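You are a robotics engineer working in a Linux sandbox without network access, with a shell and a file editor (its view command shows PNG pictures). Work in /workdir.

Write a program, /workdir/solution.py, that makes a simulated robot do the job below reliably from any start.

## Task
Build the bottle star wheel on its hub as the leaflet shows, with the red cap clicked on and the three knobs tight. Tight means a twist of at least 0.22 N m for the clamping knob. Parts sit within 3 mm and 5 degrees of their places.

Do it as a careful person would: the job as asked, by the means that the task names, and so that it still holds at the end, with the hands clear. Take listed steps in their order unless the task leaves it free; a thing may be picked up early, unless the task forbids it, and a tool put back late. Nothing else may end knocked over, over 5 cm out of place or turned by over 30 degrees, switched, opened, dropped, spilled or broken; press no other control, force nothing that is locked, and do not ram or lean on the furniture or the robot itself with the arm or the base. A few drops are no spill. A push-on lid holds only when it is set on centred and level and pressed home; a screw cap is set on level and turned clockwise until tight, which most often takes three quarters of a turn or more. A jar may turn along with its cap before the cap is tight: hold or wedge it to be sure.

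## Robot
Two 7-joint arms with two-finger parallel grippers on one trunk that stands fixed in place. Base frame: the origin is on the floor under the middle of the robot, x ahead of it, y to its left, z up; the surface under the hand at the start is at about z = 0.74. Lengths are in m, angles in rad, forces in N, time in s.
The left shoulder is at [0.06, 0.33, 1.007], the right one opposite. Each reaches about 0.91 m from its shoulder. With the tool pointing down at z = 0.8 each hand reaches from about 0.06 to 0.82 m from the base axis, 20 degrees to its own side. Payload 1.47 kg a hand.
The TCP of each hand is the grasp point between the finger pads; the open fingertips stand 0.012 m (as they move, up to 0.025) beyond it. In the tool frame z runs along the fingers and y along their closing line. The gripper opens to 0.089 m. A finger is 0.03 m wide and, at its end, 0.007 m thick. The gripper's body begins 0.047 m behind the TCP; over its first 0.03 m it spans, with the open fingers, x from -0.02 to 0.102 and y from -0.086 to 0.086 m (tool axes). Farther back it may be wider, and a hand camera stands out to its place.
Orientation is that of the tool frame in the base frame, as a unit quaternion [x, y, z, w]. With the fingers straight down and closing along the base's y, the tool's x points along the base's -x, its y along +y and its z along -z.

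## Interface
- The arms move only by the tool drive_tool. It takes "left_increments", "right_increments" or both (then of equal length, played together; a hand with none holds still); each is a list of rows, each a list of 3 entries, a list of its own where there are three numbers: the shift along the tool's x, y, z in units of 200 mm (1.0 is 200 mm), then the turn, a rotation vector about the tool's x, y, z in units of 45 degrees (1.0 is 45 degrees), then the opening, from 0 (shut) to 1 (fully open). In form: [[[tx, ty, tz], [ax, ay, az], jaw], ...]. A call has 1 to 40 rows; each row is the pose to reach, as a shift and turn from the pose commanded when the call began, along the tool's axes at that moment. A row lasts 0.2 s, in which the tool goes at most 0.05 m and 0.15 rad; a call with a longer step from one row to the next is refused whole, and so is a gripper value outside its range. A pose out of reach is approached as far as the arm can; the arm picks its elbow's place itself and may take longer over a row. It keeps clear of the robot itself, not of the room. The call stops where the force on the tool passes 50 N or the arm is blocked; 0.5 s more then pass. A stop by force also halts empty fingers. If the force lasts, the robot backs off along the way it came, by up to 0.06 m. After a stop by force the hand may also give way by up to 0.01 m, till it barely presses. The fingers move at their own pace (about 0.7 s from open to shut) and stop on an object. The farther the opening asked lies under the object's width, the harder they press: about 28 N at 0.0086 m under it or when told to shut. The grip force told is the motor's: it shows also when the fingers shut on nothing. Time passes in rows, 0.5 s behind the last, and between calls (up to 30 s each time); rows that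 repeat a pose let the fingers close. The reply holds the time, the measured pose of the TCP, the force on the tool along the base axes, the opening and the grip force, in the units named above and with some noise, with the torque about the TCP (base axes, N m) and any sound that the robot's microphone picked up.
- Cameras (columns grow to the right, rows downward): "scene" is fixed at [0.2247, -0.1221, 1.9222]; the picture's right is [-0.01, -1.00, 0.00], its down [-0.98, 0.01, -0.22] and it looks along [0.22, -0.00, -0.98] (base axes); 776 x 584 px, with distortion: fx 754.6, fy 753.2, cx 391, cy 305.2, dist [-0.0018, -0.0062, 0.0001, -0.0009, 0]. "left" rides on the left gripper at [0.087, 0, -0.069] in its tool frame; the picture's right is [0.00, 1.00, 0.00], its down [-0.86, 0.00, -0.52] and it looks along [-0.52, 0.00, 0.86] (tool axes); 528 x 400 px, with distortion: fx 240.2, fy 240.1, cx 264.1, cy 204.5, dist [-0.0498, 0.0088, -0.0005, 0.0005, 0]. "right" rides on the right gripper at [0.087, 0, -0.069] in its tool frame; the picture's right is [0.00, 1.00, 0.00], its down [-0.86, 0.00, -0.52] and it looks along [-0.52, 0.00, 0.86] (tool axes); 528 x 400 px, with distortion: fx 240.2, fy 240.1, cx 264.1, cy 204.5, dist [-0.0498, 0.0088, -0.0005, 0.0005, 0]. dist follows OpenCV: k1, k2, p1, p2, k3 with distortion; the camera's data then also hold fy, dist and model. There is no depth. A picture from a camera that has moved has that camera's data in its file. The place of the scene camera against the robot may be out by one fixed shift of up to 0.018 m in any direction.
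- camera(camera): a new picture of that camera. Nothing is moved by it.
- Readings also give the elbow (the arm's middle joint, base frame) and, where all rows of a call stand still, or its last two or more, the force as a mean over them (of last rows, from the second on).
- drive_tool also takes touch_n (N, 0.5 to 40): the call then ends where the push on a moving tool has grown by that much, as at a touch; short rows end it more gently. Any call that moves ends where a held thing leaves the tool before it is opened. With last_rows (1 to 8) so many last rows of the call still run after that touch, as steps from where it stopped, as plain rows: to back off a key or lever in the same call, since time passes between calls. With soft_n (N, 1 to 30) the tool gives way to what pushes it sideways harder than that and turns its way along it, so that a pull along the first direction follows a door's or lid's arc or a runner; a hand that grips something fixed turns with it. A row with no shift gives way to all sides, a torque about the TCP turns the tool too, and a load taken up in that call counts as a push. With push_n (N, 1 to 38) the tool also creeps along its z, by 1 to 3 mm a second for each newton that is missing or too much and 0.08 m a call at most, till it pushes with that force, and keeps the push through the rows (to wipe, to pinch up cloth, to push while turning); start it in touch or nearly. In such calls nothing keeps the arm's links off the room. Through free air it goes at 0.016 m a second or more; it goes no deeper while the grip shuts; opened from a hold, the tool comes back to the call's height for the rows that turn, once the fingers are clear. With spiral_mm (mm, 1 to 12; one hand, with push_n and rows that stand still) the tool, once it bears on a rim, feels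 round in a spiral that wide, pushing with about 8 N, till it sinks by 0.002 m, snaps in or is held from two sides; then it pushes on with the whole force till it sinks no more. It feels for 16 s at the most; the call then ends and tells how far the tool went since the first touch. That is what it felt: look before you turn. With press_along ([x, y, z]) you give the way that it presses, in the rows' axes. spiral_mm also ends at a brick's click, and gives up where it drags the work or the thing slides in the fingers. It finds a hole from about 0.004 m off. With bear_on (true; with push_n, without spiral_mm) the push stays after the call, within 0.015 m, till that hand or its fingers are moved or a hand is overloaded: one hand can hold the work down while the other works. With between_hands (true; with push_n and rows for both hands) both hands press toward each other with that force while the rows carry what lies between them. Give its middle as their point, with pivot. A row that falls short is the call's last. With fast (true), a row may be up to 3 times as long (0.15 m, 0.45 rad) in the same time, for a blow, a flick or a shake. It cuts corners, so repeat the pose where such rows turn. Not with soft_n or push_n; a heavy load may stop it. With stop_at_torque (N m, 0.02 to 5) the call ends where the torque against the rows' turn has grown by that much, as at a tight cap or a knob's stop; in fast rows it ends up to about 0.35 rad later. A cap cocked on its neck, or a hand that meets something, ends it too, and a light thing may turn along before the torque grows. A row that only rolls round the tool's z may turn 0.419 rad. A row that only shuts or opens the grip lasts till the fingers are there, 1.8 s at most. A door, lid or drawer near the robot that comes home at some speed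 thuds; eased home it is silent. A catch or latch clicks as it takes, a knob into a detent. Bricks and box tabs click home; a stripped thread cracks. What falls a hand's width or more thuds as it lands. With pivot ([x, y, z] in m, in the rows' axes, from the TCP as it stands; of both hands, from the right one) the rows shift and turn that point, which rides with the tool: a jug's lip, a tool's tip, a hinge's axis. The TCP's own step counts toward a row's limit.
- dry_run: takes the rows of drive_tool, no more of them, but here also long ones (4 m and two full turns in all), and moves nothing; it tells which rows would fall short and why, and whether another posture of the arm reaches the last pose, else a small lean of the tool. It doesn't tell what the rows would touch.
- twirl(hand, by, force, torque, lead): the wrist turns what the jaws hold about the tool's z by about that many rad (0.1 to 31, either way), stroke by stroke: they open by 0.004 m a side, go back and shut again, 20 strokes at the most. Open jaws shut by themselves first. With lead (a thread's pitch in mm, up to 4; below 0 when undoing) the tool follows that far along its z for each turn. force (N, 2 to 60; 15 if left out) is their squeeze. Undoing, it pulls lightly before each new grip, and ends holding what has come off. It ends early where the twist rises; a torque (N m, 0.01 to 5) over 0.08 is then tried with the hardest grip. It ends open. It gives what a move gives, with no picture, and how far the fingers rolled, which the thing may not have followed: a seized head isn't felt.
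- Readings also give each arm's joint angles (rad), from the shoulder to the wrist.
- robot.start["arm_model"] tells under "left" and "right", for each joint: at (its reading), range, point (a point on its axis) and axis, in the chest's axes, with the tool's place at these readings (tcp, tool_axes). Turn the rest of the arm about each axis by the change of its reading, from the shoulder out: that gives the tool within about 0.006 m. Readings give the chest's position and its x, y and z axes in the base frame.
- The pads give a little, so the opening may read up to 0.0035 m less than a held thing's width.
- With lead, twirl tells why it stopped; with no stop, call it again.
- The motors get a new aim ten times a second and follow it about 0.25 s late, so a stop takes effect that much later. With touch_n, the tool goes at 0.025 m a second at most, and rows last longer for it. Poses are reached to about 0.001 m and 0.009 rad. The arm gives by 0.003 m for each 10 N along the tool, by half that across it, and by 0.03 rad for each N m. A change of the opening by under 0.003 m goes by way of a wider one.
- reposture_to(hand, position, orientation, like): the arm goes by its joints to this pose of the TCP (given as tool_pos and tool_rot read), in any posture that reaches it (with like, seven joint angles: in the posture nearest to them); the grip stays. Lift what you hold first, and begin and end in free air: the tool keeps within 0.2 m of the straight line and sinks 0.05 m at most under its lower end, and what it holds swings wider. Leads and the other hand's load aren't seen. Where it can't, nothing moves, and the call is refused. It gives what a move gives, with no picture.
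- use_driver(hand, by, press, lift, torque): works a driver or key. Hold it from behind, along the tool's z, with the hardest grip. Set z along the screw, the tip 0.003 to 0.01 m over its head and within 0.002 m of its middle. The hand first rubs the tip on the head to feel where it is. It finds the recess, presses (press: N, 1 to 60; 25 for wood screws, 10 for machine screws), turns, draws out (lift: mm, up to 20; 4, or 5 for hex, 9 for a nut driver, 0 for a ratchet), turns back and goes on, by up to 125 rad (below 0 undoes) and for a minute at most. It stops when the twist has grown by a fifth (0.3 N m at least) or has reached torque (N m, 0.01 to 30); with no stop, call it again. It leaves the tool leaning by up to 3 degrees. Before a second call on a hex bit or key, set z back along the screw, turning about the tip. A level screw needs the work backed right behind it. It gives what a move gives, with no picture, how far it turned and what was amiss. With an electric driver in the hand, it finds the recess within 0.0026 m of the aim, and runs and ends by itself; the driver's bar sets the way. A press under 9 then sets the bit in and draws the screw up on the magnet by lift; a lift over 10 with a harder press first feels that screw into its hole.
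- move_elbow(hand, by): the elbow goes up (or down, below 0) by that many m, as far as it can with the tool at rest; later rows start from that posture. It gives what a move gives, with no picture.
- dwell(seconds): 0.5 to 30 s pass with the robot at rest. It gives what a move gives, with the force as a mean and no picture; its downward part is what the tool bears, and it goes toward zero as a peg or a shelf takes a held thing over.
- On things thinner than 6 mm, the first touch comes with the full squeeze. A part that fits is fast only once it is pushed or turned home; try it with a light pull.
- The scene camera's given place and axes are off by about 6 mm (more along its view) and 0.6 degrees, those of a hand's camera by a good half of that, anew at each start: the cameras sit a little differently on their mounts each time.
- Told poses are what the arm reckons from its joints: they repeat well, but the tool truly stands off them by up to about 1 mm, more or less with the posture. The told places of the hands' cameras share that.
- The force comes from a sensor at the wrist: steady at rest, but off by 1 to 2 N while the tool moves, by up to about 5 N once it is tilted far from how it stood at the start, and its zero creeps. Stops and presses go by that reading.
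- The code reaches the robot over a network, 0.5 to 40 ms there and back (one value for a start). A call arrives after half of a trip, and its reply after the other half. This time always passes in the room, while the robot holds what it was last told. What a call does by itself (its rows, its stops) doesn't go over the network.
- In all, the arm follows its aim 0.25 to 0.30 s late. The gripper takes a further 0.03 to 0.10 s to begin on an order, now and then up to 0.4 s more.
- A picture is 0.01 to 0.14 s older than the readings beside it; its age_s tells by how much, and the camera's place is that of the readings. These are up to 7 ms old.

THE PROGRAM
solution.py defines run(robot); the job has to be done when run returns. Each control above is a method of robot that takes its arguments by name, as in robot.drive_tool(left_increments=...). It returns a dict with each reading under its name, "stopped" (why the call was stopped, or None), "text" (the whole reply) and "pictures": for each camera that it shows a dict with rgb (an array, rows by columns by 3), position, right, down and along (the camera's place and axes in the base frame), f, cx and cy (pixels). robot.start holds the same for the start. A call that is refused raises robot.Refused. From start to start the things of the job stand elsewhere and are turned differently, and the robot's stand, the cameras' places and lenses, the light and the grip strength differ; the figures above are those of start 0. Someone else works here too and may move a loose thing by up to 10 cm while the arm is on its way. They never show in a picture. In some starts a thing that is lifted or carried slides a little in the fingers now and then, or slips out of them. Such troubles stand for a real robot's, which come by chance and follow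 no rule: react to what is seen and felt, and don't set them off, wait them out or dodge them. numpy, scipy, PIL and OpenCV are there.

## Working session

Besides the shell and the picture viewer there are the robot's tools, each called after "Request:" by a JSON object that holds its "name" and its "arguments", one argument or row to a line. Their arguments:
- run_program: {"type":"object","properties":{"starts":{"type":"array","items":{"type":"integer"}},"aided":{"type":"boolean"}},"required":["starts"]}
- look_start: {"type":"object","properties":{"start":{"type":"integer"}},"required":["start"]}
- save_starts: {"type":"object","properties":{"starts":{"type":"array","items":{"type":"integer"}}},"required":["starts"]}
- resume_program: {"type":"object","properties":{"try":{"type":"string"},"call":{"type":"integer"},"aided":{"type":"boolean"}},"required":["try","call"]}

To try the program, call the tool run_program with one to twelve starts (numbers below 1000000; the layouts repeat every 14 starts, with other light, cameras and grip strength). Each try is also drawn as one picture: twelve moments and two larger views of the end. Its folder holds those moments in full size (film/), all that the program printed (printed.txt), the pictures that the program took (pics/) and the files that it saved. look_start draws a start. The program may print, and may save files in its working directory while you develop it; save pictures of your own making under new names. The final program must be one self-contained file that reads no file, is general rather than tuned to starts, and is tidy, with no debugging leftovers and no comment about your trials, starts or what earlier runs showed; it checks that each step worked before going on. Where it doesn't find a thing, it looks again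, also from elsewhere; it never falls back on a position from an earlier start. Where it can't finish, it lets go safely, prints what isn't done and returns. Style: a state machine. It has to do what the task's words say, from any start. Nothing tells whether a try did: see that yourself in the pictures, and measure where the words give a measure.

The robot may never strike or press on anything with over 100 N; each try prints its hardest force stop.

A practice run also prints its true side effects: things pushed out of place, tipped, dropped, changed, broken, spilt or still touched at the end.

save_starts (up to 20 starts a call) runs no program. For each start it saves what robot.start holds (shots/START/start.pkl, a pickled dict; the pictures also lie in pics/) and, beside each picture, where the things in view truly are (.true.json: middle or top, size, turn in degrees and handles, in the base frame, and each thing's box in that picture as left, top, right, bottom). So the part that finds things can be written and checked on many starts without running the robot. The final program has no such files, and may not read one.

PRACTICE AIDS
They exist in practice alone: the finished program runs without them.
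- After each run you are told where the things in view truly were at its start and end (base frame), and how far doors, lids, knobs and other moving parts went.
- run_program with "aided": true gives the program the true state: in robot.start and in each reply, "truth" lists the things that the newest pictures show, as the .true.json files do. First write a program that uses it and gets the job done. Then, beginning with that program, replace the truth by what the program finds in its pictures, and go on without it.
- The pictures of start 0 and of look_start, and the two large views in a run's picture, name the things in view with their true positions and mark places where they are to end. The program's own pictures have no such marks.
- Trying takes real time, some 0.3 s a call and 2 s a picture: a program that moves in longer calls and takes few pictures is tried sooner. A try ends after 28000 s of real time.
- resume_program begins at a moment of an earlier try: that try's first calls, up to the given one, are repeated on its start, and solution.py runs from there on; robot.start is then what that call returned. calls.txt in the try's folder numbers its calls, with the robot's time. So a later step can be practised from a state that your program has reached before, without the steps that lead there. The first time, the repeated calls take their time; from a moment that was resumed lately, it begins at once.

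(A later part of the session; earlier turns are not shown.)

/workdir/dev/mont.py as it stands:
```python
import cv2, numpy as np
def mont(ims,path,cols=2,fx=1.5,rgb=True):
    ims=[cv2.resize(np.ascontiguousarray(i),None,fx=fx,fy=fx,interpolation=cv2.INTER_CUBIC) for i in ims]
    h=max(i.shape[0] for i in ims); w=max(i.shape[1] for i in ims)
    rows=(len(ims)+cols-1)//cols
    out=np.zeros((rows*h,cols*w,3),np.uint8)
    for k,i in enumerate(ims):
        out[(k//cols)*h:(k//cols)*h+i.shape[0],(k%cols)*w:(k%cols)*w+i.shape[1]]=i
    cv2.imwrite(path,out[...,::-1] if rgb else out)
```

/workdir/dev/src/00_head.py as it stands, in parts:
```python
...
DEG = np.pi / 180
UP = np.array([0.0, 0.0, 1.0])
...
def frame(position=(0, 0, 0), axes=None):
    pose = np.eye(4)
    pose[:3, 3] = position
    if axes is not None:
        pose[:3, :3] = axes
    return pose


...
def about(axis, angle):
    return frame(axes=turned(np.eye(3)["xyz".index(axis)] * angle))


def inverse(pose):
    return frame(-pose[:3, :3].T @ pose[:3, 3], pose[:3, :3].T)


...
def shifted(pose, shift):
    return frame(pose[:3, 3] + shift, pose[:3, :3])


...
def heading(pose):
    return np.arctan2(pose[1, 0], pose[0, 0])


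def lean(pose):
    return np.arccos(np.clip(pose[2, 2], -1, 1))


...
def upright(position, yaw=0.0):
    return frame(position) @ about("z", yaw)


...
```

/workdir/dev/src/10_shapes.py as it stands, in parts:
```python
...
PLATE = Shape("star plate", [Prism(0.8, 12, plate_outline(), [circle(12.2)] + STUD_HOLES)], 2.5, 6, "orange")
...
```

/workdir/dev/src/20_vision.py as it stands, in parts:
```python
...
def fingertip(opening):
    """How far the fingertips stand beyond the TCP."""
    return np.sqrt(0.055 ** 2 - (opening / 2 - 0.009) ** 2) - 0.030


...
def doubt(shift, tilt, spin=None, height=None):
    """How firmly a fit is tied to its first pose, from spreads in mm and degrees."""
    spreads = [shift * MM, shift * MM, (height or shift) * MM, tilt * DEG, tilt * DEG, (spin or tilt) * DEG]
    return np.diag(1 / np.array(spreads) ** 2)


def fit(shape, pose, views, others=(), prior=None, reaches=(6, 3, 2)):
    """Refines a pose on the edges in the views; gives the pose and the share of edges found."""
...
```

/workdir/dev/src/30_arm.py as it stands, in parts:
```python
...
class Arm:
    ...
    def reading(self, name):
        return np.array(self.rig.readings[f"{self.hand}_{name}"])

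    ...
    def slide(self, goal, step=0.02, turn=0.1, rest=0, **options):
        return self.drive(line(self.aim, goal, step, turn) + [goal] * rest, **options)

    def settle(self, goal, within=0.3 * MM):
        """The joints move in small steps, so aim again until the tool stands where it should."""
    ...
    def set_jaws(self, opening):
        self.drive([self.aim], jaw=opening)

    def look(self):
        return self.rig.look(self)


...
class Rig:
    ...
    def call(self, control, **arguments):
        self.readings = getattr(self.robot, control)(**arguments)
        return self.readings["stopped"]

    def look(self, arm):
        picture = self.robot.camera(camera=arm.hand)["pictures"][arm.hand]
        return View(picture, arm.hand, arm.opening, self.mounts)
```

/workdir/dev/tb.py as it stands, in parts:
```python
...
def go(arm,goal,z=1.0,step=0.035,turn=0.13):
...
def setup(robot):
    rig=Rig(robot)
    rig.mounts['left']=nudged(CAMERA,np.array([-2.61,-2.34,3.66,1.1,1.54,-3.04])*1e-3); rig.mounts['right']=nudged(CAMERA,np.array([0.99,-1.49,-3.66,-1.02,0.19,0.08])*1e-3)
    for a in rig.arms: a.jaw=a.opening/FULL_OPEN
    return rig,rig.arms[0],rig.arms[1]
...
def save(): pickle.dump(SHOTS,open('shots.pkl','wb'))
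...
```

```bash
cd /workdir; cat dev/src/20_vision.py dev/src/30_arm.py
```

```text
# ---------------------------------------------------------------- pictures

CAMERA = frame((0.0868, 0, -0.0691), np.array([(0, 1, 0), (-0.8559, 0, -0.5171), (-0.5171, 0, 0.8559)]).T)
CHROMA = 2.0      # weight of a step in colour against a step in brightness
HUES = {"green": (-0.91, -0.42), "orange": (0.76, -0.65), "blue": (-0.55, 0.84),
        "red": (0.95, -0.31), "brass": (0.45, -0.89), "wood": (0.60, -0.80)}


def fingertip(opening):
    """How far the fingertips stand beyond the TCP."""
    return np.sqrt(0.055 ** 2 - (opening / 2 - 0.009) ** 2) - 0.030


def gripper_boxes(opening):
    """The hand as boxes along the tool's axes: rows of middle and half size, fingers first."""
    tip, inner = fingertip(opening), opening / 2
    boxes = []
    for side in (1, -1):
        for width, y0, y1, z0, z1 in ((0.0155, 0, 0.007, -0.011, 0), (0.016, 0, 0.014, -0.046, -0.011),
                                      (0.014, 0.002, 0.024, -0.058, -0.044), (0.009, 0, 0.038, -0.070, -0.054),
                                      (0.009, 0, 0.048, -0.095, -0.064)):
            boxes.append((0, side * (inner + (y0 + y1) / 2), tip + (z0 + z1) / 2, width, (y1 - y0) / 2, (z1 - z0) / 2))
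    boxes += [(0, 0, -0.061, 0.026, 0.052, 0.015), (0, 0, -0.13, 0.038, 0.054, 0.055),
              (0, 0, -0.24, 0.05, 0.05, 0.06), (-0.045, 0, -0.098, 0.012, 0.02, 0.02),
              (0.088, 0, -0.08, 0.018, 0.014, 0.016), (0.055, 0, -0.105, 0.02, 0.006, 0.018)]
    return np.array(boxes)


class View:
    """One picture of a hand camera, with the pose that the tool had."""

    def __init__(self, picture, hand, opening, mounts):
        self.hand, self.opening, self.mounts = hand, opening, mounts
        axes = np.array([picture["right"], picture["down"], picture["along"]]).T
        self.tool = frame(picture["position"], Rotation.from_matrix(axes).as_matrix()) @ inverse(CAMERA)
        self.focal = np.array([picture["f"], picture.get("fy", picture["f"])])
        self.centre = np.array([picture["cx"], picture["cy"]])
        self.lens = np.asarray(picture.get("dist", np.zeros(5)), float)
        self.rgb = np.ascontiguousarray(picture["rgb"])
        self.size = np.array(self.rgb.shape[1::-1])
        tones = cv2.cvtColor(self.rgb, cv2.COLOR_RGB2YCrCb).astype(np.float32)
        tones[..., 1:] = (tones[..., 1:] - 128) * CHROMA
        self.tones = cv2.GaussianBlur(tones, (0, 0), 0.7)
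        self.clear = self._clear_of_hand()

    @property
    def camera(self):
        return self.tool @ self.mounts[self.hand]

    def _pixels(self, local):
        depth = np.maximum(local[..., 2], 1e-3)
        x, y = np.clip(local[..., 0] / depth, -2, 2), np.clip(local[..., 1] / depth, -2, 2)
        k1, k2, p1, p2, k3 = self.lens
        r2 = x * x + y * y
        gain = 1 + r2 * (k1 + r2 * (k2 + r2 * k3))
        bent = np.stack([x * gain + 2 * p1 * x * y + p2 * (r2 + 2 * x * x),
                         y * gain + p1 * (r2 + 2 * y * y) + 2 * p2 * x * y], -1)
        return bent * self.focal + self.centre

    def project(self, points):
        return self._pixels(apply(inverse(self.camera), points))

    def rays(self, pixels):
        matrix = np.array([(self.focal[0], 0, self.centre[0]), (0, self.focal[1], self.centre[1]), (0, 0, 1)])
        flat = cv2.undistortPoints(np.asarray(pixels, float).reshape(-1, 1, 2), matrix, self.lens)[:, 0]
        return np.c_[flat, np.ones(len(flat))] @ self.camera[:3, :3].T

    def at_height(self, pixels, height):
        rays, eye = self.rays(pixels), self.camera[:3, 3]
        return eye + rays * (height - eye[2]) / np.minimum(rays[:, 2:], -1e-3)

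    def _clear_of_hand(self):
        clear = np.ones(self.size[::-1], np.uint8)
        signs = np.array([(x, y, z) for x in (-1, 1) for y in (-1, 1) for z in (-1, 1)])
        for box in gripper_boxes(self.opening)[:11]:
            corners = apply(inverse(self.mounts[self.hand]), box[:3] + signs * (box[3:] + 1 * MM))
            hull = cv2.convexHull(self._pixels(corners).astype(np.int32))
            cv2.fillConvexPoly(clear, hull, 0)
        clear[[0, -1]] = 0
        clear[:, [0, -1]] = 0
        return cv2.erode(clear, np.ones((5, 5), np.uint8))

    def sample(self, image, pixels, how=cv2.INTER_LINEAR):
        flat = pixels.reshape(-1, 2).astype(np.float32)
        rows = np.zeros((-(-len(flat) // 1024) * 1024 or 1024, 2), np.float32)
        rows[:len(flat)] = flat
        values = cv2.remap(image, rows.reshape(-1, 1024, 2), None, how, borderMode=cv2.BORDER_REPLICATE)
        return values.reshape(-1, *image.shape[2:])[:len(flat)].reshape(*pixels.shape[:-1], *image.shape[2:])

    def sees(self, pixels):
        return self.sample(self.clear, pixels, cv2.INTER_NEAREST) > 0


# ---------------------------------------------------------------- fitting a model to edges

def hidden_by(things, points, eye):
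    """Which points are hidden from the eye by any of the (shape, pose) pairs."""
    hidden = np.zeros(len(points), bool)
    if not len(points):
        return hidden
    target = points.mean(0)
    spread = np.linalg.norm(points - target, axis=1).max()
    for shape, pose in things:
        offset, ray = apply(pose, shape.middle) - target, eye - target
        share = np.clip(offset @ ray / (ray @ ray), 0, 1)
        if np.linalg.norm(offset - share * ray) < shape.reach + spread:
            back = inverse(pose)
            hidden |= shape.hides(apply(back, points), apply(back, eye))
    return hidden


class Outline:
    """The edges of a shape that show in a view, and the steps in the picture near each."""

    def __init__(self, shape, pose, view, others, reach):
        self.view = view
        eye = apply(inverse(pose), view.camera[:3, 3])
        rows = shape.edges
        sight = unit(eye - rows[:, :3])
        first, second = (rows[:, 6:9] * sight).sum(1), (rows[:, 9:12] * sight).sum(1)
        rim = first * second < 0
        showing = rim | ((rows[:, 12] > 0) & (np.minimum(first, second) > 0.12))
        rows, rim, sight = rows[showing], rim[showing], sight[showing]
        outward = unit(rows[:, 6:9] + rows[:, 9:12])
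        showing = ~shape.hides(rows[:, :3] + 0.1 * MM * outward, eye)
        self.expected = showing.sum()
        points = apply(pose, rows[:, :3])
        pixels = view.project(points)
        along = view.project(apply(pose, rows[:, :3] + MM * rows[:, 3:6])) - pixels
        across = view.project(apply(pose, rows[:, :3] + MM * outward)) - pixels
        scale = view.focal[0] * MM / np.linalg.norm(eye)
        showing &= view.sees(pixels) & (np.linalg.norm(along, axis=1) > 0.25 * scale)
        showing[showing] = ~hidden_by(others, points[showing], view.camera[:3, 3])
        along = unit(along[showing])
        normals = np.c_[along[:, 1], -along[:, 0]]
        self.normals = normals * np.where((normals * across[showing]).sum(1) < 0, -1, 1)[:, None]
        self.points, self.pixels = rows[showing, :3], pixels[showing]
        side = unit(np.cross(rows[showing, 3:6], sight[showing]))
        side *= np.sign((side * outward[showing]).sum(1))[:, None]
        beyond = self.points + side * 2.0 * MM / scale - 0.3 * sight[showing] * np.linalg.norm(eye)
        self.border = rim[showing] & ~shape.hides(beyond, eye)
        self._find_steps(along, shape.colour, reach)

    def _find_steps(self, along, colour, reach):
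        """The three best steps across each edge: their offsets in pixels and their strengths."""
        offsets = np.arange(-reach - 1.5, reach + 1.6, 0.5)
        line = self.pixels[:, None] + offsets[:, None] * self.normals[:, None]
        tones = sum(self.view.sample(self.view.tones, line + k * along[:, None]) for k in (-1, 0, 1)) / 3
        change = (tones[:, 2:] - tones[:, :-2])
        level = np.sqrt((tones[..., 0].mean(1, keepdims=True) + 10) / 100)
        strength = np.linalg.norm(change, axis=2) / level
        if colour:
            fading = -(change[..., 1:] @ np.array(HUES[colour])) / level
            leaving = strength * np.clip(fading / 2.5, 0, 1)
            strength = np.where(self.border[:, None], leaving, strength)
        strength *= self.view.sees(line[:, 1:-1])
        left, middle, right = strength[:, :-2], strength[:, 1:-1], strength[:, 2:]
        peaks = np.where((middle > left) & (middle >= right), middle, 0)
        best = np.argsort(-peaks, axis=1)[:, :3]
        left, middle, right, self.strengths = (np.take_along_axis(a, best, 1) for a in (left, middle, right, peaks))
        self.offsets = offsets[2:-2][best] + 0.25 * (left - right) / np.minimum(left - 2 * middle + right, -1e-6)

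    def match(self, pose, width):
        """Residual in pixels and weight of each edge point at this pose."""
        moved = ((self.view.project(apply(pose, self.points)) - self.pixels) * self.normals).sum(1)
        residuals = self.offsets - moved[:, None]
        quality = np.clip((self.strengths - 2.0) / 8.0, 0, 1) * (1 + 0.3 * np.clip(self.strengths / 40, 0, 1)) / 1.3
        weights = quality / (1 + (residuals / width) ** 2) ** 2
        best = weights.argmax(1)[:, None]
        return np.take_along_axis(residuals, best, 1)[:, 0], np.take_along_axis(weights, best, 1)[:, 0]

    def slopes(self, pose):
        """Pixels across each edge per metre that its point moves."""
        camera = self.view.camera
        local = apply(inverse(camera) @ pose, self.points)
        depth = local[:, 2:]
        flat = np.c_[self.normals, -(self.normals * local[:, :2] / depth).sum(1)]
        return flat * self.view.focal[0] / depth @ camera[:3, :3].T

    def equations(self, pose, width):
        """Normal equations for the twist of the shape, with the arm's own doubt worked in."""
        residuals, weights = self.match(pose, width)
        slopes = self.slopes(pose)
        jacobian = np.c_[slopes, np.cross(self.points @ pose[:3, :3].T, slopes)]
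        weights = weights / (1 + weights.sum() / 150) / 0.4 ** 2
        matrix = jacobian.T @ (jacobian * weights[:, None])
        soften = np.linalg.inv(np.eye(6) + matrix * np.array([0.15 * MM] * 3 + [0.001] * 3) ** 2)
        return soften @ matrix, soften @ jacobian.T @ (residuals * weights)


def doubt(shift, tilt, spin=None, height=None):
    """How firmly a fit is tied to its first pose, from spreads in mm and degrees."""
    spreads = [shift * MM, shift * MM, (height or shift) * MM, tilt * DEG, tilt * DEG, (spin or tilt) * DEG]
    return np.diag(1 / np.array(spreads) ** 2)


def fit(shape, pose, views, others=(), prior=None, reaches=(6, 3, 2)):
    """Refines a pose on the edges in the views; gives the pose and the share of edges found."""
    start = pose
    prior = doubt(15, 20) if prior is None else prior
    for reach in reaches:
        outlines = [Outline(shape, pose, view, others, reach) for view in views]
        outlines = [o for o in outlines if len(o.points) > 5]
        for width in (reach, reach * 0.6, reach * 0.4, reach * 0.4):
            matrix, vector = prior.copy(), prior @ twist_to(pose, start)
            for outline in outlines:
                part = outline.equations(pose, width)
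                matrix, vector = matrix + part[0], vector + part[1]
            pose = nudged(pose, np.linalg.solve(matrix, vector))
    return pose, agreement(outlines, pose)


def agreement(outlines, pose):
    weights = [o.match(pose, 1.5)[1] for o in outlines]
    return sum(w.sum() for w in weights) / (sum(len(w) for w in weights) + 10)


def calibrate(shape, pose, views, others=()):
    """Finds how the cameras really sit on the hands from views of one thing at rest."""
    mounts = views[0].mounts
    hands = sorted({view.hand for view in views})
    size = 6 + 6 * len(hands)
    for reach in (9, 6, 3, 2, 2):
        outlines = [Outline(shape, pose, view, others, reach) for view in views]
        for width in (reach, reach * 0.6, reach * 0.4):
            matrix, vector = np.zeros((size, size)), np.zeros(size)
            matrix[:6, :6] = doubt(20, 20)
            for outline in outlines:
                view, k = outline.view, 6 + 6 * hands.index(outline.view.hand)
                axes, arm = view.tool[:3, :3], pose[:3, 3] - view.camera[:3, 3]
                link = np.zeros((6, size))
                link[:, :6] = np.eye(6)
                link[:3, k:k + 3] = link[3:, k + 3:k + 6] = -axes
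                link[:3, k + 3:k + 6] = np.cross(arm, axes.T).T
                part = outline.equations(pose, width)
                matrix, vector = matrix + link.T @ part[0] @ link, vector + link.T @ part[1]
            for k, hand in zip(range(6, size, 6), hands):
                matrix[k:k + 6, k:k + 6] += doubt(3, 0.4)
                vector[k:k + 6] += doubt(3, 0.4) @ twist_to(mounts[hand], CAMERA)
            step = np.linalg.solve(matrix, vector)
            pose = nudged(pose, step[:6])
            for k, hand in zip(range(6, size, 6), hands):
                mounts[hand] = nudged(mounts[hand], step[k:k + 6])
    return pose, agreement(outlines, pose)


# ---------------------------------------------------------------- the arms

FULL_OPEN = 0.0889
LIMIT_MARGIN = 0.12


class Arm:
    """One arm: its kinematics, its latest readings and its moves."""

    def __init__(self, rig, hand):
        self.rig, self.hand = rig, hand
        start = rig.robot.start
        model = start["arm_model"][hand]
        chest = frame(start["chest position"], np.array(start["chest axes"]).T)
        self.zero = np.array(model["at"])
        self.limits = np.array(model["range"]) + [LIMIT_MARGIN, -LIMIT_MARGIN]
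        self.pivots = apply(chest, model["point"])
        self.axes = unit(model["axis"]) @ chest[:3, :3].T
        axes = Rotation.from_matrix(np.array(model["tool_axes"]).T).as_matrix()
        self.tool_at_zero = chest @ frame(model["tcp"], axes)
        self.shoulder = self.pivots[0]
        self.side = 1 if hand == "left" else -1
        self.jaw = 1.0
        self.aim = None

    def reading(self, name):
        return np.array(self.rig.readings[f"{self.hand}_{name}"])

    @property
    def pose(self):
        return frame(self.reading("tool_pos"), Rotation.from_quat(self.reading("tool_rot")).as_matrix())

    @property
    def joints(self):
        return self.reading("joint angles")

    @property
    def opening(self):
        return float(self.reading("opening"))

    def forward(self, joints):
        """The tool's pose, and a point on and the direction of each joint's axis."""
        turn, shift, pivots, axes = np.eye(3), np.zeros(3), [], []
        for pivot, axis, angle in zip(self.pivots, self.axes, joints - self.zero):
            pivots.append(turn @ pivot + shift)
            axes.append(turn @ axis)
            turn = turn @ turned(axis * angle)
            shift = pivots[-1] - turn @ pivot
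        return frame(shift, turn) @ self.tool_at_zero, np.array(pivots), np.array(axes)

    def _step(self, joints, goal, pull=0.0):
        """One damped least-squares step toward the goal; pull raises the elbow."""
        pose, pivots, axes = self.forward(joints)
        jacobian = np.vstack([np.cross(axes, pose[:3, 3] - pivots).T, 0.3 * axes.T])
        error = twist_to(pose, goal) * [1, 1, 1, 0.3, 0.3, 0.3]
        wish = np.zeros(7)
        wish[2] = -pull * joints[2]
        solved = np.linalg.solve(jacobian @ jacobian.T + 1e-4 * np.eye(6), error - jacobian @ wish)
        step = wish + jacobian.T @ solved
        return joints + step / max(1, np.abs(step).max() / 0.5), np.linalg.norm(error)

    def _allowed(self, joints):
        return bool(np.all((joints > self.limits[:, 0]) & (joints < self.limits[:, 1])) and joints[3] > 0.45)

    def posture(self, goal):
        """Joint angles that reach the goal with the elbow up, or None."""
        wrist = goal[:3, 3] - 0.247 * goal[:3, 2] - self.shoulder
        if np.linalg.norm(wrist) > 0.72:
            return None
        joints = np.array([np.arctan2(wrist[1], wrist[0]) * self.axes[0, 2], 0.2, 0, 1.8, 0, 1.4, 0])
        pose, _, axes = self.forward(joints)
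        level = turned(np.cross(goal[:3, 2], pose[:3, 2])) @ goal[:3, 0]
        joints[6] = np.arctan2(np.cross(pose[:3, 0], level) @ axes[6], pose[:3, 0] @ level)
        for count in range(40):
            joints, error = self._step(joints, goal, 0.7 if count < 20 else 0)
            if error < 2e-4 and (abs(joints[2]) < 0.1 or count >= 20):
                joints[6] = wrapped(joints[6])
                return joints if self._allowed(joints) else None
        return None

    def follow(self, joints, path):
        """The joint angles along a path of poses, or None if the arm cannot keep to it."""
        trail = []
        for goal in path:
            before = joints
            for _ in range(3):
                joints, error = self._step(joints, goal)
            if error > 0.003 or np.abs(joints - before).max() > 0.6 or not self._allowed(joints):
                return None
            trail.append(joints)
        return trail

    def drive(self, path, jaw=None, **options):
        """Runs through the poses; gives the reason if the robot stopped on the way."""
        if jaw is not None:
            self.jaw = float(np.clip(jaw / FULL_OPEN, 0, 1))
        for first in range(0, len(path), 40):
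            chunk = path[first:first + 40]
            steps = [inverse(self.aim) @ pose for pose in chunk]
            rows = [[(s[:3, 3] / 0.2).tolist(), (turn_of(s[:3, :3]) / (45 * DEG)).tolist(), self.jaw] for s in steps]
            stopped = self.rig.call("drive_tool", **{f"{self.hand}_increments": rows}, **options)
            miss = twist_to(chunk[-1], self.pose)
            if stopped or np.linalg.norm(miss[:3]) > 0.004 or np.linalg.norm(miss[3:]) > 0.03:
                self.aim = self.pose
                return stopped or "short"
            self.aim = nudged(chunk[-1], 0.25 * miss)
        return None

    def slide(self, goal, step=0.02, turn=0.1, rest=0, **options):
        return self.drive(line(self.aim, goal, step, turn) + [goal] * rest, **options)

    def settle(self, goal, within=0.3 * MM):
        """The joints move in small steps, so aim again until the tool stands where it should."""
        for _ in range(5):
            self.slide(goal, 0.01, 0.05, rest=1)
            miss = twist_to(self.pose, goal)
            if np.linalg.norm(miss[:2]) < within and np.linalg.norm(miss[3:]) < 0.007:
                break
            self.aim = nudged(self.aim, -0.3 * miss)

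    def set_jaws(self, opening):
        self.drive([self.aim], jaw=opening)

    def look(self):
        return self.rig.look(self)


def line(start, goal, step, turn, spins=0):
    """Poses on the straight way to the goal, with so many extra full turns about the vertical."""
    change = Rotation.from_matrix(goal[:3, :3] @ start[:3, :3].T).as_quat()
    yaw = wrapped(2 * np.arctan2(change[2], change[3]))
    swing = turn_of(turned(-yaw * UP) @ goal[:3, :3] @ start[:3, :3].T)
    yaw += 2 * np.pi * spins
    shift = goal[:3, 3] - start[:3, 3]
    count = int(np.ceil(max(np.linalg.norm(shift) / step, np.hypot(yaw, np.linalg.norm(swing)) / turn, 1)))
    return [frame(start[:3, 3] + share * shift, turned(share * yaw * UP) @ turned(share * swing) @ start[:3, :3])
            for share in np.arange(1, count + 1) / count]


class Rig:
    """The robot: its calls, its latest readings, its arms and their cameras."""

    def __init__(self, robot):
        self.robot = robot
        self.readings = robot.start
        self.mounts = {hand: CAMERA for hand in HANDS}
        self.arms = [Arm(self, hand) for hand in HANDS]
        for arm in self.arms:
            arm.aim = arm.pose

    def call(self, control, **arguments):
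        self.readings = getattr(self.robot, control)(**arguments)
        return self.readings["stopped"]

    def look(self, arm):
        picture = self.robot.camera(camera=arm.hand)["pictures"][arm.hand]
        return View(picture, arm.hand, arm.opening, self.mounts)
```

```bash
cd /workdir; cat dev/tb.py dev/t1.py dev/mk.sh dev/ld.py
```

```text
import pickle
np.set_printoptions(precision=2,suppress=True,linewidth=180)
def show(T): return np.r_[T[:3,3]*1000,np.degrees([heading(T),lean(T)])]
SHOTS=[]
def shot(arm,tag=''):
    v=arm.look(); SHOTS.append(dict(tag=tag,hand=v.hand,opening=v.opening,tool=v.tool,rgb=v.rgb,focal=v.focal,centre=v.centre,lens=v.lens,mount=v.mounts[v.hand])); return v
def st(arm,tag,why=None):
    r=arm.rig.readings; extra=[l for l in r['text'].split('\n') if not l.startswith(('left','right','clock','chest'))]
    print(tag,'t',r['clock'],show(arm.pose)[:3],'F',arm.reading('contact_force'),'Tq',arm.reading('wrist_torque'),'op',arm.opening,arm.reading('grasp_force'),why,extra)
def go(arm,goal,z=1.0,step=0.035,turn=0.13):
    a=arm.aim; up=shifted(a,UP*max(0,z-a[2,3])); ov=shifted(goal,UP*max(0,z-goal[2,3]))
    for spins in (0,1,-1):
        p=line(a,up,step,turn)+line(up,ov,step,turn,spins)+line(ov,goal,step,turn)
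        if arm.follow(arm.joints,p) is not None: break
    else:
        print('no follow',show(goal)); p=line(a,up,step,turn)+line(up,ov,step,turn)+line(ov,goal,step,turn)
    w=arm.drive(p+[goal]); 
    if w: st(arm,'go',w)
def lookpose(target,dist,yaw=0,tilt=0):
    T=tool_down((0,0,0),yaw*DEG,tilt*DEG); C=T@CAMERA
    return shifted(T,np.array(target)-C[:3,2]*dist-C[:3,3])
def setup(robot):
    rig=Rig(robot)
    rig.mounts['left']=nudged(CAMERA,np.array([-2.61,-2.34,3.66,1.1,1.54,-3.04])*1e-3); rig.mounts['right']=nudged(CAMERA,np.array([0.99,-1.49,-3.66,-1.02,0.19,0.08])*1e-3)
    for a in rig.arms: a.jaw=a.opening/FULL_OPEN
    return rig,rig.arms[0],rig.arms[1]
def inhand(arm,shape,G,tag,prior=None,reaches=(14,8,4,2)):
    v=shot(arm,tag); T,a=fit(shape,v.tool@G,[v],prior=prior,reaches=reaches); G2=inverse(v.tool)@T
    print(tag,'inhand change (tool axes)',twist_to(G,G2)*1e3,'agree %.2f'%a,show(T)); return G2
def save(): pickle.dump(SHOTS,open('shots.pkl','wb'))
HUB0=upright((0.5303,-0.1493,0.74))
def do_plate(arm,P,k,hub,seat,goal_yaw,r=0.108):
    A=P@about('z',k*60*DEG)
    G=A@frame((r,0,0.0005+fingertip(0.028)))@about('y',np.pi)
    go(arm,shifted(G,UP*0.08)); arm.set_jaws(0.05); arm.settle(shifted(G,UP*0.03)); 
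    st(arm,'down',arm.slide(G,0.005,touch_n=6)); arm.set_jaws(0); st(arm,'grip')
    H=inverse(G)@A; H=inhand(arm,PLATE,H,'gripped')
    arm.slide(shifted(G,UP*0.05),0.005,rest=2); st(arm,'lift'); H=inhand(arm,PLATE,H,'lifted',reaches=(25,14,8,4,2))
    arm.rig.call('dwell',seconds=5); st(arm,'dwell'); H=inhand(arm,PLATE,H,'dwelled')
    goal=hub@upright((0,0,seat),goal_yaw*DEG)
    over=hub@upright((0,0,0.13),goal_yaw*DEG)
    go(arm,over@inverse(H),0.93,0.02,0.07); st(arm,'over'); H=inhand(arm,PLATE,H,'over')
    over=hub@upright((0,0,0.116),goal_yaw*DEG)
    arm.settle(over@inverse(H)); H=inhand(arm,PLATE,H,'over2'); arm.settle(over@inverse(H)); st(arm,'settled')
    w=arm.slide(shifted(goal,-UP*0.003)@inverse(H),0.003,touch_n=8); st(arm,'insert',w); print('plate z over seat',((arm.pose@H)[2,3]-goal[2,3])*1e3)
    H=inhand(arm,PLATE,H,'in')
    arm.set_jaws(0.05); arm.slide(shifted(arm.aim,UP*0.1)); v=shot(arm,'after'); T,a=fit(PLATE,goal,[v],[(HUB,hub)]); print('after',show(T),a)
def run(robot):
    rig,L,R=setup(robot)
    go(R,tool_down((0.35,-0.45,1.1)))
    vs=[]
    for y,t in [(0,20),(90,0),(45,31)]:
        go(L,lookpose((0.53,-0.15,0.8),0.2,y,t),0.95); vs.append(shot(L,'hub'))
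    hub,a=fit(HUB,HUB0,vs,prior=doubt(5,0.05,5,3)); print('hub',show(hub),a)
    P=upright((0.5745,0.1193,0.7584),8*DEG)
    do_plate(L,P,2,hub,0.035,120)
    save()
#!/bin/bash
cd /workdir; cat dev/src/*.py "$@" > solution.py; python3 -m py_compile solution.py && echo built $(wc -l < solution.py)
import glob,pickle,sys,time,json
for _f in sorted(glob.glob('/workdir/dev/src/*.py')): exec(compile(open(_f).read(),_f,'exec'))
sys.path.insert(0,'/workdir/dev')
from mont import mont
np.set_printoptions(precision=2,suppress=True,linewidth=180)
def overlay(view,items,zoom=4,half=60,others=(),centre=None,flip=False):
    c=view.project(apply(items[0][1],items[0][0].middle)) if centre is None else np.array(centre)
    x0,y0=np.round(c-half).astype(int)
    im=cv2.warpAffine(view.rgb,np.array([[zoom,0,-x0*zoom],[0,zoom,-y0*zoom]],float),(int(2*half*zoom),int(2*half*zoom)),flags=cv2.INTER_CUBIC)
    for sh,T in items:
        o=Outline(sh,T,view,others,2); r,w=o.match(T,1.5)
        for p,ww in zip(o.pixels,w):
            cv2.circle(im,tuple(np.round((p-[x0,y0])*zoom).astype(int)),1,(0,255,255) if ww>0.4 else (255,0,255),-1)
    return im[::-1,::-1] if flip else im
def show(T): return np.r_[T[:3,3]*1000,np.degrees([heading(T),lean(T)])]
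```

```bash
cd /workdir; cat runs/007_start0/printed.txt | cut -c1-420 | head -60; ls runs/007_start0 runs/007_start0/pics; cat runs/007_start0/calls.txt | cut -c1-200 | head -60
```

```text
no follow [ 549.3  -150.    901.61  180.    160.  ]
go t 4.9 [528.7 -98.7 970.8] F [-0.6 -1.1 -0.8] Tq [ 0.15 -0.05 -0.05] op 0.0889 0.0 short []
no follow [ 530.   -166.62  902.08  -90.    180.  ]
hub [ 529.5  -150.61  740.37   -0.05    0.04] 0.6434386807046757
no follow [508.01 204.41 863.67 -52.   180.  ]
down t 25.2 [507.4 204.1 784. ] F [0.1 0.  0.2] Tq [-0.01  0.01  0.01] op 0.0499 0.0 None []
grip t 26.4 [507.5 204.1 784.1] F [-0.4  0.5  0.4] Tq [-0.08  0.07 -0.03] op 0.0296 28.0 None []
gripped inhand change (tool axes) [ -0.32  -1.42   1.34   1.96  -1.45 -17.55] agree 0.63 [574.44 119.41 757.99 128.78   0.4 ]
lift t 29.4 [508.  204.1 834.1] F [ 0.3  0.  -1. ] Tq [-0.06  0.01  0.  ] op 0.0291 27.6 None []
lifted inhand change (tool axes) [  -5.35    0.64   30.14   -3.14 -328.2     7.09] agree 0.70 [570.82 123.24 777.85 128.32  18.89]
dwell t 35.0 [508.  203.9 833.7] F [-0.1 -0.1 -1.1] Tq [-0.02  0.   -0.02] op 0.0289 28.0 None []
dwelled inhand change (tool axes) [ 0.36  0.06 -0.88 -0.11  9.98  0.65] agree 0.70 [571.15 123.2  777.42 128.35  18.72]
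go t 39.7 [492.7 -48.9 961.9] F [1.1 1.2 3.6] Tq [ 0.07  0.17 -0.07] op 0.0328 28.3 stopped in row 21 (left hand): the force on the tool passed its limit at 58 N (the readings are from after the stop); the commanded pose is now the measured one ['stops so far: 1, the hardest at 58 N', 'stopped in row 21 (left hand): the force on the tool passed its limit at 58 N (the readings are from after the stop); the commanded p
over t 39.7 [492.7 -48.9 961.9] F [1.1 1.2 3.6] Tq [ 0.07  0.17 -0.07] op 0.0328 28.3 None ['stops so far: 1, the hardest at 58 N', 'stopped in row 21 (left hand): the force on the tool passed its limit at 58 N (the readings are from after the stop); the commanded pose is now the measured one']
over inhand change (tool axes) [  1.08   2.67  -5.5   21.89 118.89  33.64] agree 0.07 [ 551.93 -148.18  957.56  119.91   13.52]
over2 inhand change (tool axes) [ -3.52   0.4    4.71 143.21 -77.49  10.77] agree 0.08 [ 537.13 -166.53  934.92  120.53   12.35]
settled t 58.4 [478.3 -47.1 877.2] F [ 1. -2. 20.] Tq [-0.95 -0.68 -0.04] op 0.0 20.8 None ['stops so far: 10, the hardest at 60 N']
insert t 59.9 [481.1 -49.8 874.9] F [-0.3 -0.1  0.1] Tq [ 0.03 -0.03 -0.01] op 0.0 20.3 stopped in row 5 (left hand): the force on the tool changed by as much as was asked; the commanded pose now lies on the row's line, as far along as the tool got ['stops so far: 10, the hardest at 60 N', "stopped in row 5 (left hand): the force on the tool changed by as much as was asked; the commanded pose now lies on the row's li
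plate z over seat 78.28358818765457
in inhand change (tool axes) [-0.02 -0.36 -3.9  18.05 36.41 45.7 ] agree 0.04 [ 531.57 -149.19  858.14  118.02    4.64]
after [ 531.1  -151.11  780.69  121.61   11.27] 0.06875149814824158
runs/007_start0:
calls.txt
film
film.png
pics
printed.txt
shots.pkl
solution.py

runs/007_start0/pics:
000_left.json
000_left.png
000_right.json
000_right.png
000_scene.json
000_scene.png
003_left.json
003_left.png
006_left.json
006_left.png
008_left.json
008_left.png
019_left.json
019_left.png
022_left.json
022_left.png
025_left.json
025_left.png
027_left.json
027_left.png
035_left.json
035_left.png
044_left.json
044_left.png
047_left.json
047_left.png
1 2.4 s drive_tool
2 4.9 s drive_tool
3 4.9 s camera
4 8.9 s drive_tool
5 9.0 s camera
6 12.2 s drive_tool
7 12.2 s camera
8 17.2 s drive_tool
9 18.3 s drive_tool
10 20.3 s drive_tool
11 21.3 s drive_tool
12 22.3 s drive_tool
13 23.2 s drive_tool
14 25.2 s drive_tool
15 26.4 s drive_tool
16 26.4 s camera
17 29.4 s drive_tool
18 29.5 s camera
19 35.0 s dwell
20 35.1 s camera
21 39.7 s drive_tool
22 39.7 s camera
23 41.5 s drive_tool
24 43.3 s drive_tool
25 45.1 s drive_tool
26 46.9 s drive_tool
27 48.7 s drive_tool
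28 48.7 s camera
29 50.5 s drive_tool
30 52.2 s drive_tool
31 53.9 s drive_tool
32 55.6 s drive_tool
33 58.4 s drive_tool
34 59.9 s drive_tool
35 60.0 s camera
36 61.2 s drive_tool
37 62.7 s drive_tool
38 62.8 s camera
```

View /workdir/start0/pics/000_scene.png

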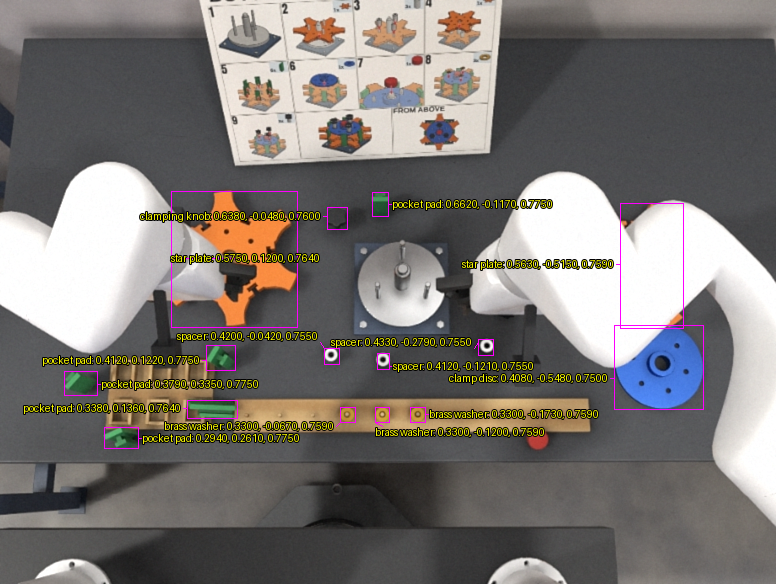

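View /workdir/runs/007_start0/film.png

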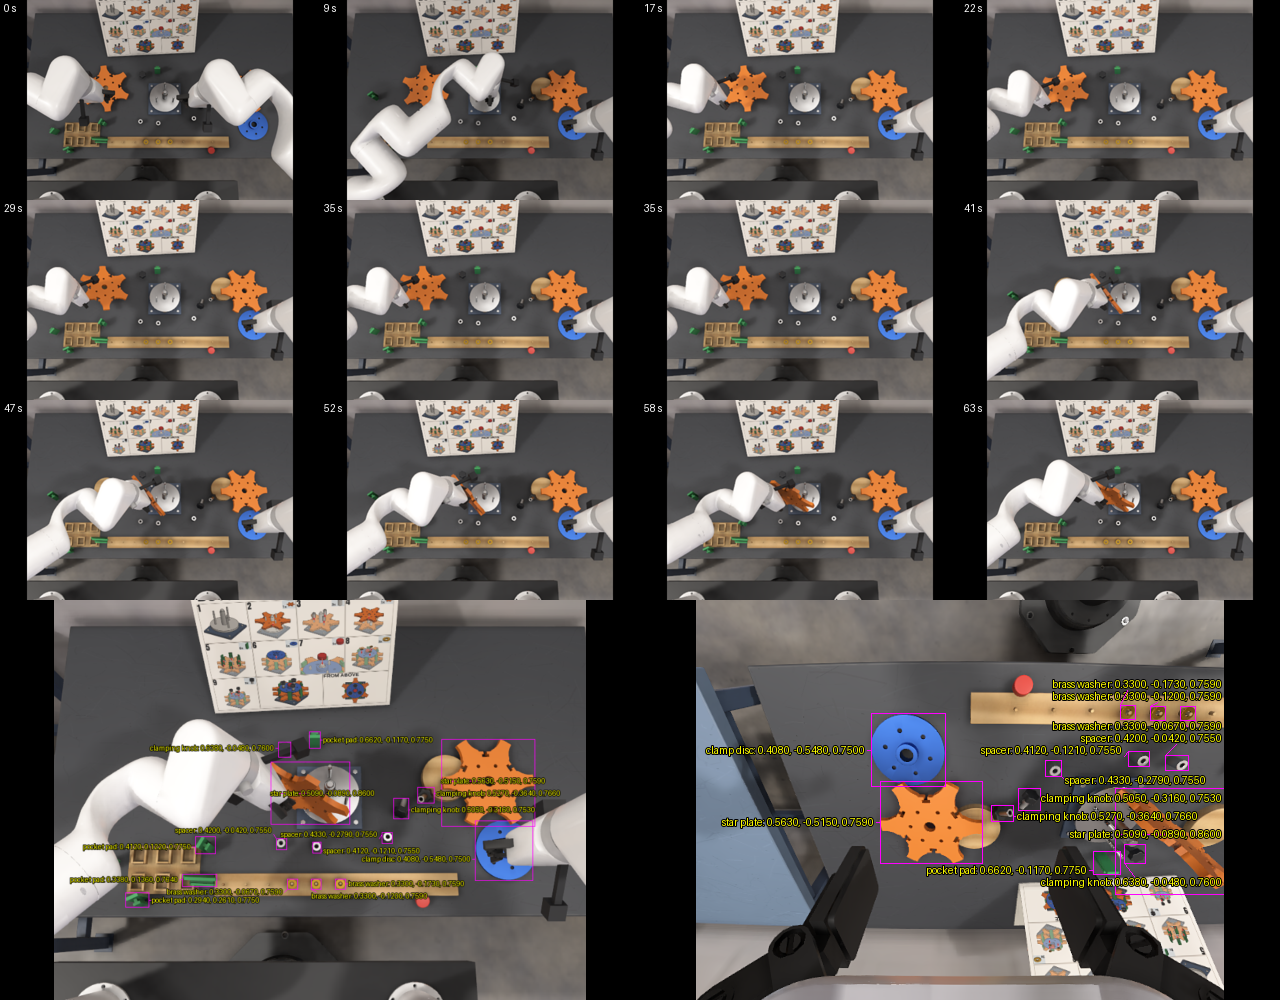

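```bash
cd /workdir; cat shots/0/pics/000_scene.true.json | head -c 2500; cat dev/mont.py; ls view | head -80
```

```text
{"time_s": 0.0, "things": [{"name": "star plate", "centre": [0.575, 0.12, 0.764], "size": [0.203, 0.22, 0.012], "yaw": -82.0, "tilt": 0, "foot_top_z": [0.758, 0.77], "box": [171, 191, 297, 327]}, {"name": "star plate", "centre": [0.563, -0.515, 0.759], "size": [0.203, 0.22, 0.012], "yaw": 3.0, "tilt": 7, "foot_top_z": [0.739, 0.779], "box": [620, 203, 683, 328]}, {"name": "pocket pad", "centre": [0.294, 0.261, 0.775], "size": [0.021, 0.026, 0.07], "yaw": 25.0, "tilt": 0, "foot_top_z": [0.74, 0.81], "box": [104, 427, 138, 448]}, {"name": "pocket pad", "centre": [0.412, 0.122, 0.775], "size": [0.021, 0.026, 0.07], "yaw": 61.0, "tilt": 0, "foot_top_z": [0.74, 0.81], "box": [206, 345, 235, 370]}, {"name": "pocket pad", "centre": [0.662, -0.117, 0.775], "size": [0.021, 0.026, 0.07], "yaw": -179.0, "tilt": 0, "foot_top_z": [0.74, 0.81], "box": [372, 192, 388, 216]}, {"name": "pocket pad", "centre": [0.379, 0.335, 0.775], "size": [0.021, 0.026, 0.07], "yaw": -129.0, "tilt": 0, "foot_top_z": [0.74, 0.81], "box": [64, 371, 97, 395]}, {"name": "pocket pad", "centre": [0.534, 0.349, 0.775], "size": [0.021, 0.026, 0.07], "yaw": 40.0, "tilt": 0, "foot_top_z": [0.74, 0.81]}, {"name": "pocket pad", "centre": [0.338, 0.136, 0.764], "size": [0.021, 0.026, 0.07], "yaw": -10.0, "tilt": 62, "foot_top_z": [0.734, 0.795], "box": [187, 400, 237, 418]}, {"name": "spacer", "centre": [0.412, -0.121, 0.755], "size": [0.02, 0.02, 0.03], "yaw": 177.0, "tilt": 0, "foot_top_z": [0.74, 0.77], "box": [377, 353, 389, 369]}, {"name": "brass washer", "centre": [0.33, -0.067, 0.759], "size": [0.022, 0.022, 0.003], "yaw": -90.0, "tilt": 0, "foot_top_z": [0.758, 0.761], "box": [340, 407,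 355, 422]}, {"name": "spacer", "centre": [0.433, -0.279, 0.755], "size": [0.02, 0.02, 0.03], "yaw": 146.0, "tilt": 0, "foot_top_z": [0.74, 0.77], "box": [478, 339, 493, 355]}, {"name": "brass washer", "centre": [0.33, -0.12, 0.759], "size": [0.022, 0.022, 0.003], "yaw": -90.0, "tilt": 0, "foot_top_z": [0.758, 0.761], "box": [375, 407, 389, 422]}, {"name": "spacer", "centre": [0.42, -0.042, 0.755], "size": [0.02, 0.02, 0.03], "yaw": -51.0, "tilt": 0, "foot_top_z": [0.74, 0.77], "box": [324, 348, 339, 364]}, {"name": "brass washer", "centre": [0.33, -0.173, 0.759], "size": [0.022, 0.022, 0.003], "yaw": -90.0, "tilt": 0, "foot_top_z": [0.758, 0.761], "box": [410, 407, 425, 422]}, {"name": "clamp disc", "centre": [0.408, -0.548, 0.75], "size": [0.136, 0.135, 0.02], "yaw": -76.0, "tilt": 0, "foot_top_z": [0.74, 0.76import cv2, numpy as np
def mont(ims,path,cols=2,fx=1.5,rgb=True):
    ims=[cv2.resize(np.ascontiguousarray(i),None,fx=fx,fy=fx,interpolation=cv2.INTER_CUBIC) for i in ims]
    h=max(i.shape[0] for i in ims); w=max(i.shape[1] for i in ims)
    rows=(len(ims)+cols-1)//cols
    out=np.zeros((rows*h,cols*w,3),np.uint8)
    for k,i in enumerate(ims):
        out[(k//cols)*h:(k//cols)*h+i.shape[0],(k%cols)*w:(k%cols)*w+i.shape[1]]=i
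    cv2.imwrite(path,out[...,::-1] if rgb else out)
a.png
b.png
c.png
d.png
leaf.png
m0.png
m1.png
m2.png
```

```bash
cd /workdir; cat > dev/t2.py <<'EOF'
def trial(arm,P,k,r,deep,tilt=0,lift=0.014):
    A=P@about('z',k*60*DEG)
    G=A@frame((r,0,0.006))@about('y',np.pi+tilt*DEG)@frame((0,0,0.006+deep-fingertip(0.028)))
    arm.slide(G@frame((0,0,-0.04)),0.02); arm.settle(G@frame((0,0,-0.03)))
    w=arm.slide(G,0.005,touch_n=6); arm.set_jaws(0); arm.rig.call('dwell',seconds=1)
    f0,t0=arm.reading('contact_force'),arm.reading('wrist_torque')
    H=inverse(G)@A; v=arm.look(); T,a=fit(PLATE,v.tool@H,[v],reaches=(8,4,2)); 
    arm.slide(shifted(G,UP*lift),0.003,rest=2); f1,t1=arm.reading('contact_force'),arm.reading('wrist_torque')
    v=arm.look(); T1,a1=fit(PLATE,shifted(T,UP*lift*0.7),[v],reaches=(14,8,4,2))
    arm.rig.call('dwell',seconds=3); f2,t2=arm.reading('contact_force'),arm.reading('wrist_torque')
    v=arm.look(); T2,a2=fit(PLATE,T1,[v],reaches=(8,4,2))
    y=G[:3,1]
    print('r',r,'deep',deep,'tilt',tilt,w,'op',arm.opening,'lean %.1f %.1f %.1f'%tuple(lean(x)/DEG for x in (T,T1,T2)),'ag %.2f %.2f'%(a1,a2),'Fz',f0[2],f1[2],f2[2],'Ty %.2f %.2f %.2f'%(t0@y,t1@y,t2@y))
    arm.slide(G,0.003,rest=1); arm.set_jaws(0.05); arm.slide(G@frame((0,0,-0.04)),0.02,rest=1)
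    v=arm.look(); T,a=fit(PLATE,A,[v],prior=doubt(10,1,10,1),reaches=(10,6,3,2))
    return upright((T[0,3],T[1,3],P[2,3]),heading(T)-k*60*DEG)
def run(robot):
    rig,L,R=setup(robot)
    P=upright((0.5745,0.1193,0.7584),8*DEG)
    A=P@about('z',2*60*DEG)
    G=A@frame((0.108,0,0.1))@about('y',np.pi)
    go(L,G); L.set_jaws(0.05)
    for r,deep,tilt in [(0.108,0.013,0),(0.1095,0.013,0),(0.111,0.013,0),(0.113,0.013,0),(0.116,0.013,0),(0.110,0.001,0),(0.104,0.013,0),(0.099,0.013,0),(0.110,0.006,0)]:
        P=trial(L,P,2,r,deep,tilt)
    save()
EOF
dev/mk.sh dev/tb.py dev/t2.py
```

```text
built 723
```

Request:
{"name": "run_program", "arguments": {
  "starts": [0]
}}

```text
start 0: the program ran to its end; ended at 180 s after 154 calls; force stops 0; side effects: none; picture: runs/008_start0/film.png
truly, at the start (base frame, m): star plate middle [0.575, 0.12, 0.764], turned -82.0 degrees; star plate middle [0.563, -0.515, 0.759], turned 3.0 degrees; pocket pad middle [0.294, 0.261, 0.775], turned 25.0 degrees; pocket pad middle [0.412, 0.122, 0.775], turned 61.0 degrees; pocket pad middle [0.662, -0.117, 0.775], turned -179.0 degrees; pocket pad middle [0.379, 0.335, 0.775], turned -129.0 degrees; pocket pad middle [0.534, 0.349, 0.775], turned 40.0 degrees; pocket pad middle [0.338, 0.136, 0.764], turned -10.0 degrees; spacer middle [0.412, -0.121, 0.755], turned 177.0 degrees; brass washer middle [0.33, -0.067, 0.759], turned -90.0 degrees; spacer middle [0.433, -0.279, 0.755], turned 146.0 degrees; brass washer middle [0.33, -0.12, 0.759], turned -90.0 degrees; spacer middle [0.42, -0.042, 0.755], turned -51.0 degrees; brass washer middle [0.33, -0.173, 0.759], turned -90.0 degrees; clamp disc middle [0.408, -0.548, 0.75], turned -76.0 degrees;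 clamping knob middle [0.638, -0.048, 0.76], turned -178.0 degrees
truly, at the end (base frame, m): star plate middle [0.579, 0.114, 0.764], turned -79.0 degrees; star plate middle [0.563, -0.515, 0.759], turned 3.0 degrees; pocket pad middle [0.294, 0.261, 0.775], turned 25.0 degrees; pocket pad middle [0.412, 0.122, 0.775], turned 61.0 degrees; pocket pad middle [0.662, -0.117, 0.775], turned -179.0 degrees; pocket pad middle [0.379, 0.335, 0.775], turned -129.0 degrees; pocket pad middle [0.534, 0.349, 0.775], turned 40.0 degrees; pocket pad middle [0.338, 0.136, 0.764], turned -10.0 degrees; spacer middle [0.412, -0.121, 0.755], turned 177.0 degrees; brass washer middle [0.33, -0.067, 0.759], turned -90.0 degrees; spacer middle [0.433, -0.279, 0.755], turned 146.0 degrees; brass washer middle [0.33, -0.12, 0.759], turned -90.0 degrees; spacer middle [0.42, -0.042, 0.755], turned -51.0 degrees; brass washer middle [0.33, -0.173, 0.759], turned -90.0 degrees; clamp disc middle [0.408, -0.548, 0.75], turned -76.0 degrees; clamping knob middle [0.638, -0.048, 0.76], turned -178.0 degrees
r 0.108 deep 0.013 tilt 0 None op 0.0289 lean 0.4 5.7 5.7 ag 0.62 0.62 Fz 0.7 -0.6 -0.6 Ty 0.13 -0.01 0.04
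r 0.1095 deep 0.013 tilt 0 None op 0.0281 lean 0.4 0.6 0.8 ag 0.60 0.60 Fz 0.0 -2.7 -2.7 Ty -0.10 -0.25 -0.25
r 0.111 deep 0.013 tilt 0 None op 0.0276 lean 0.4 0.4 0.4 ag 0.58 0.59 Fz 0.0 -2.6 -2.6 Ty 0.13 -0.26 -0.26
r 0.113 deep 0.013 tilt 0 None op 0.0276 lean 0.4 0.4 0.5 ag 0.59 0.59 Fz 0.8 -2.9 -2.6 Ty 0.22 -0.24 -0.28
r 0.116 deep 0.013 tilt 0 None op 0.0276 lean 0.4 4.8 5.0 ag 0.61 0.63 Fz 2.6 -2.9 -2.3 Ty 0.03 -0.25 -0.23
r 0.11 deep 0.001 tilt 0 None op 0.0283 lean 0.4 0.5 0.5 ag 0.63 0.63 Fz -0.2 -2.7 -2.6 Ty -0.12 -0.22 -0.24
r 0.104 deep 0.013 tilt 0 None op 0.0307 lean 0.4 6.7 6.7 ag 0.60 0.58 Fz 0.2 -0.7 -1.0 Ty 0.01 0.01 0.02
r 0.099 deep 0.013 tilt 0 None op 0.0341 lean 0.4 5.9 5.9 ag 0.60 0.60 Fz 0.0 -1.3 -1.3 Ty 0.10 -0.08 -0.06
r 0.11 deep 0.006 tilt 0 None op 0.0281 lean 0.4 0.4 0.5 ag 0.63 0.61 Fz -0.4 -2.5 -2.5 Ty -0.16 -0.31 -0.30
```

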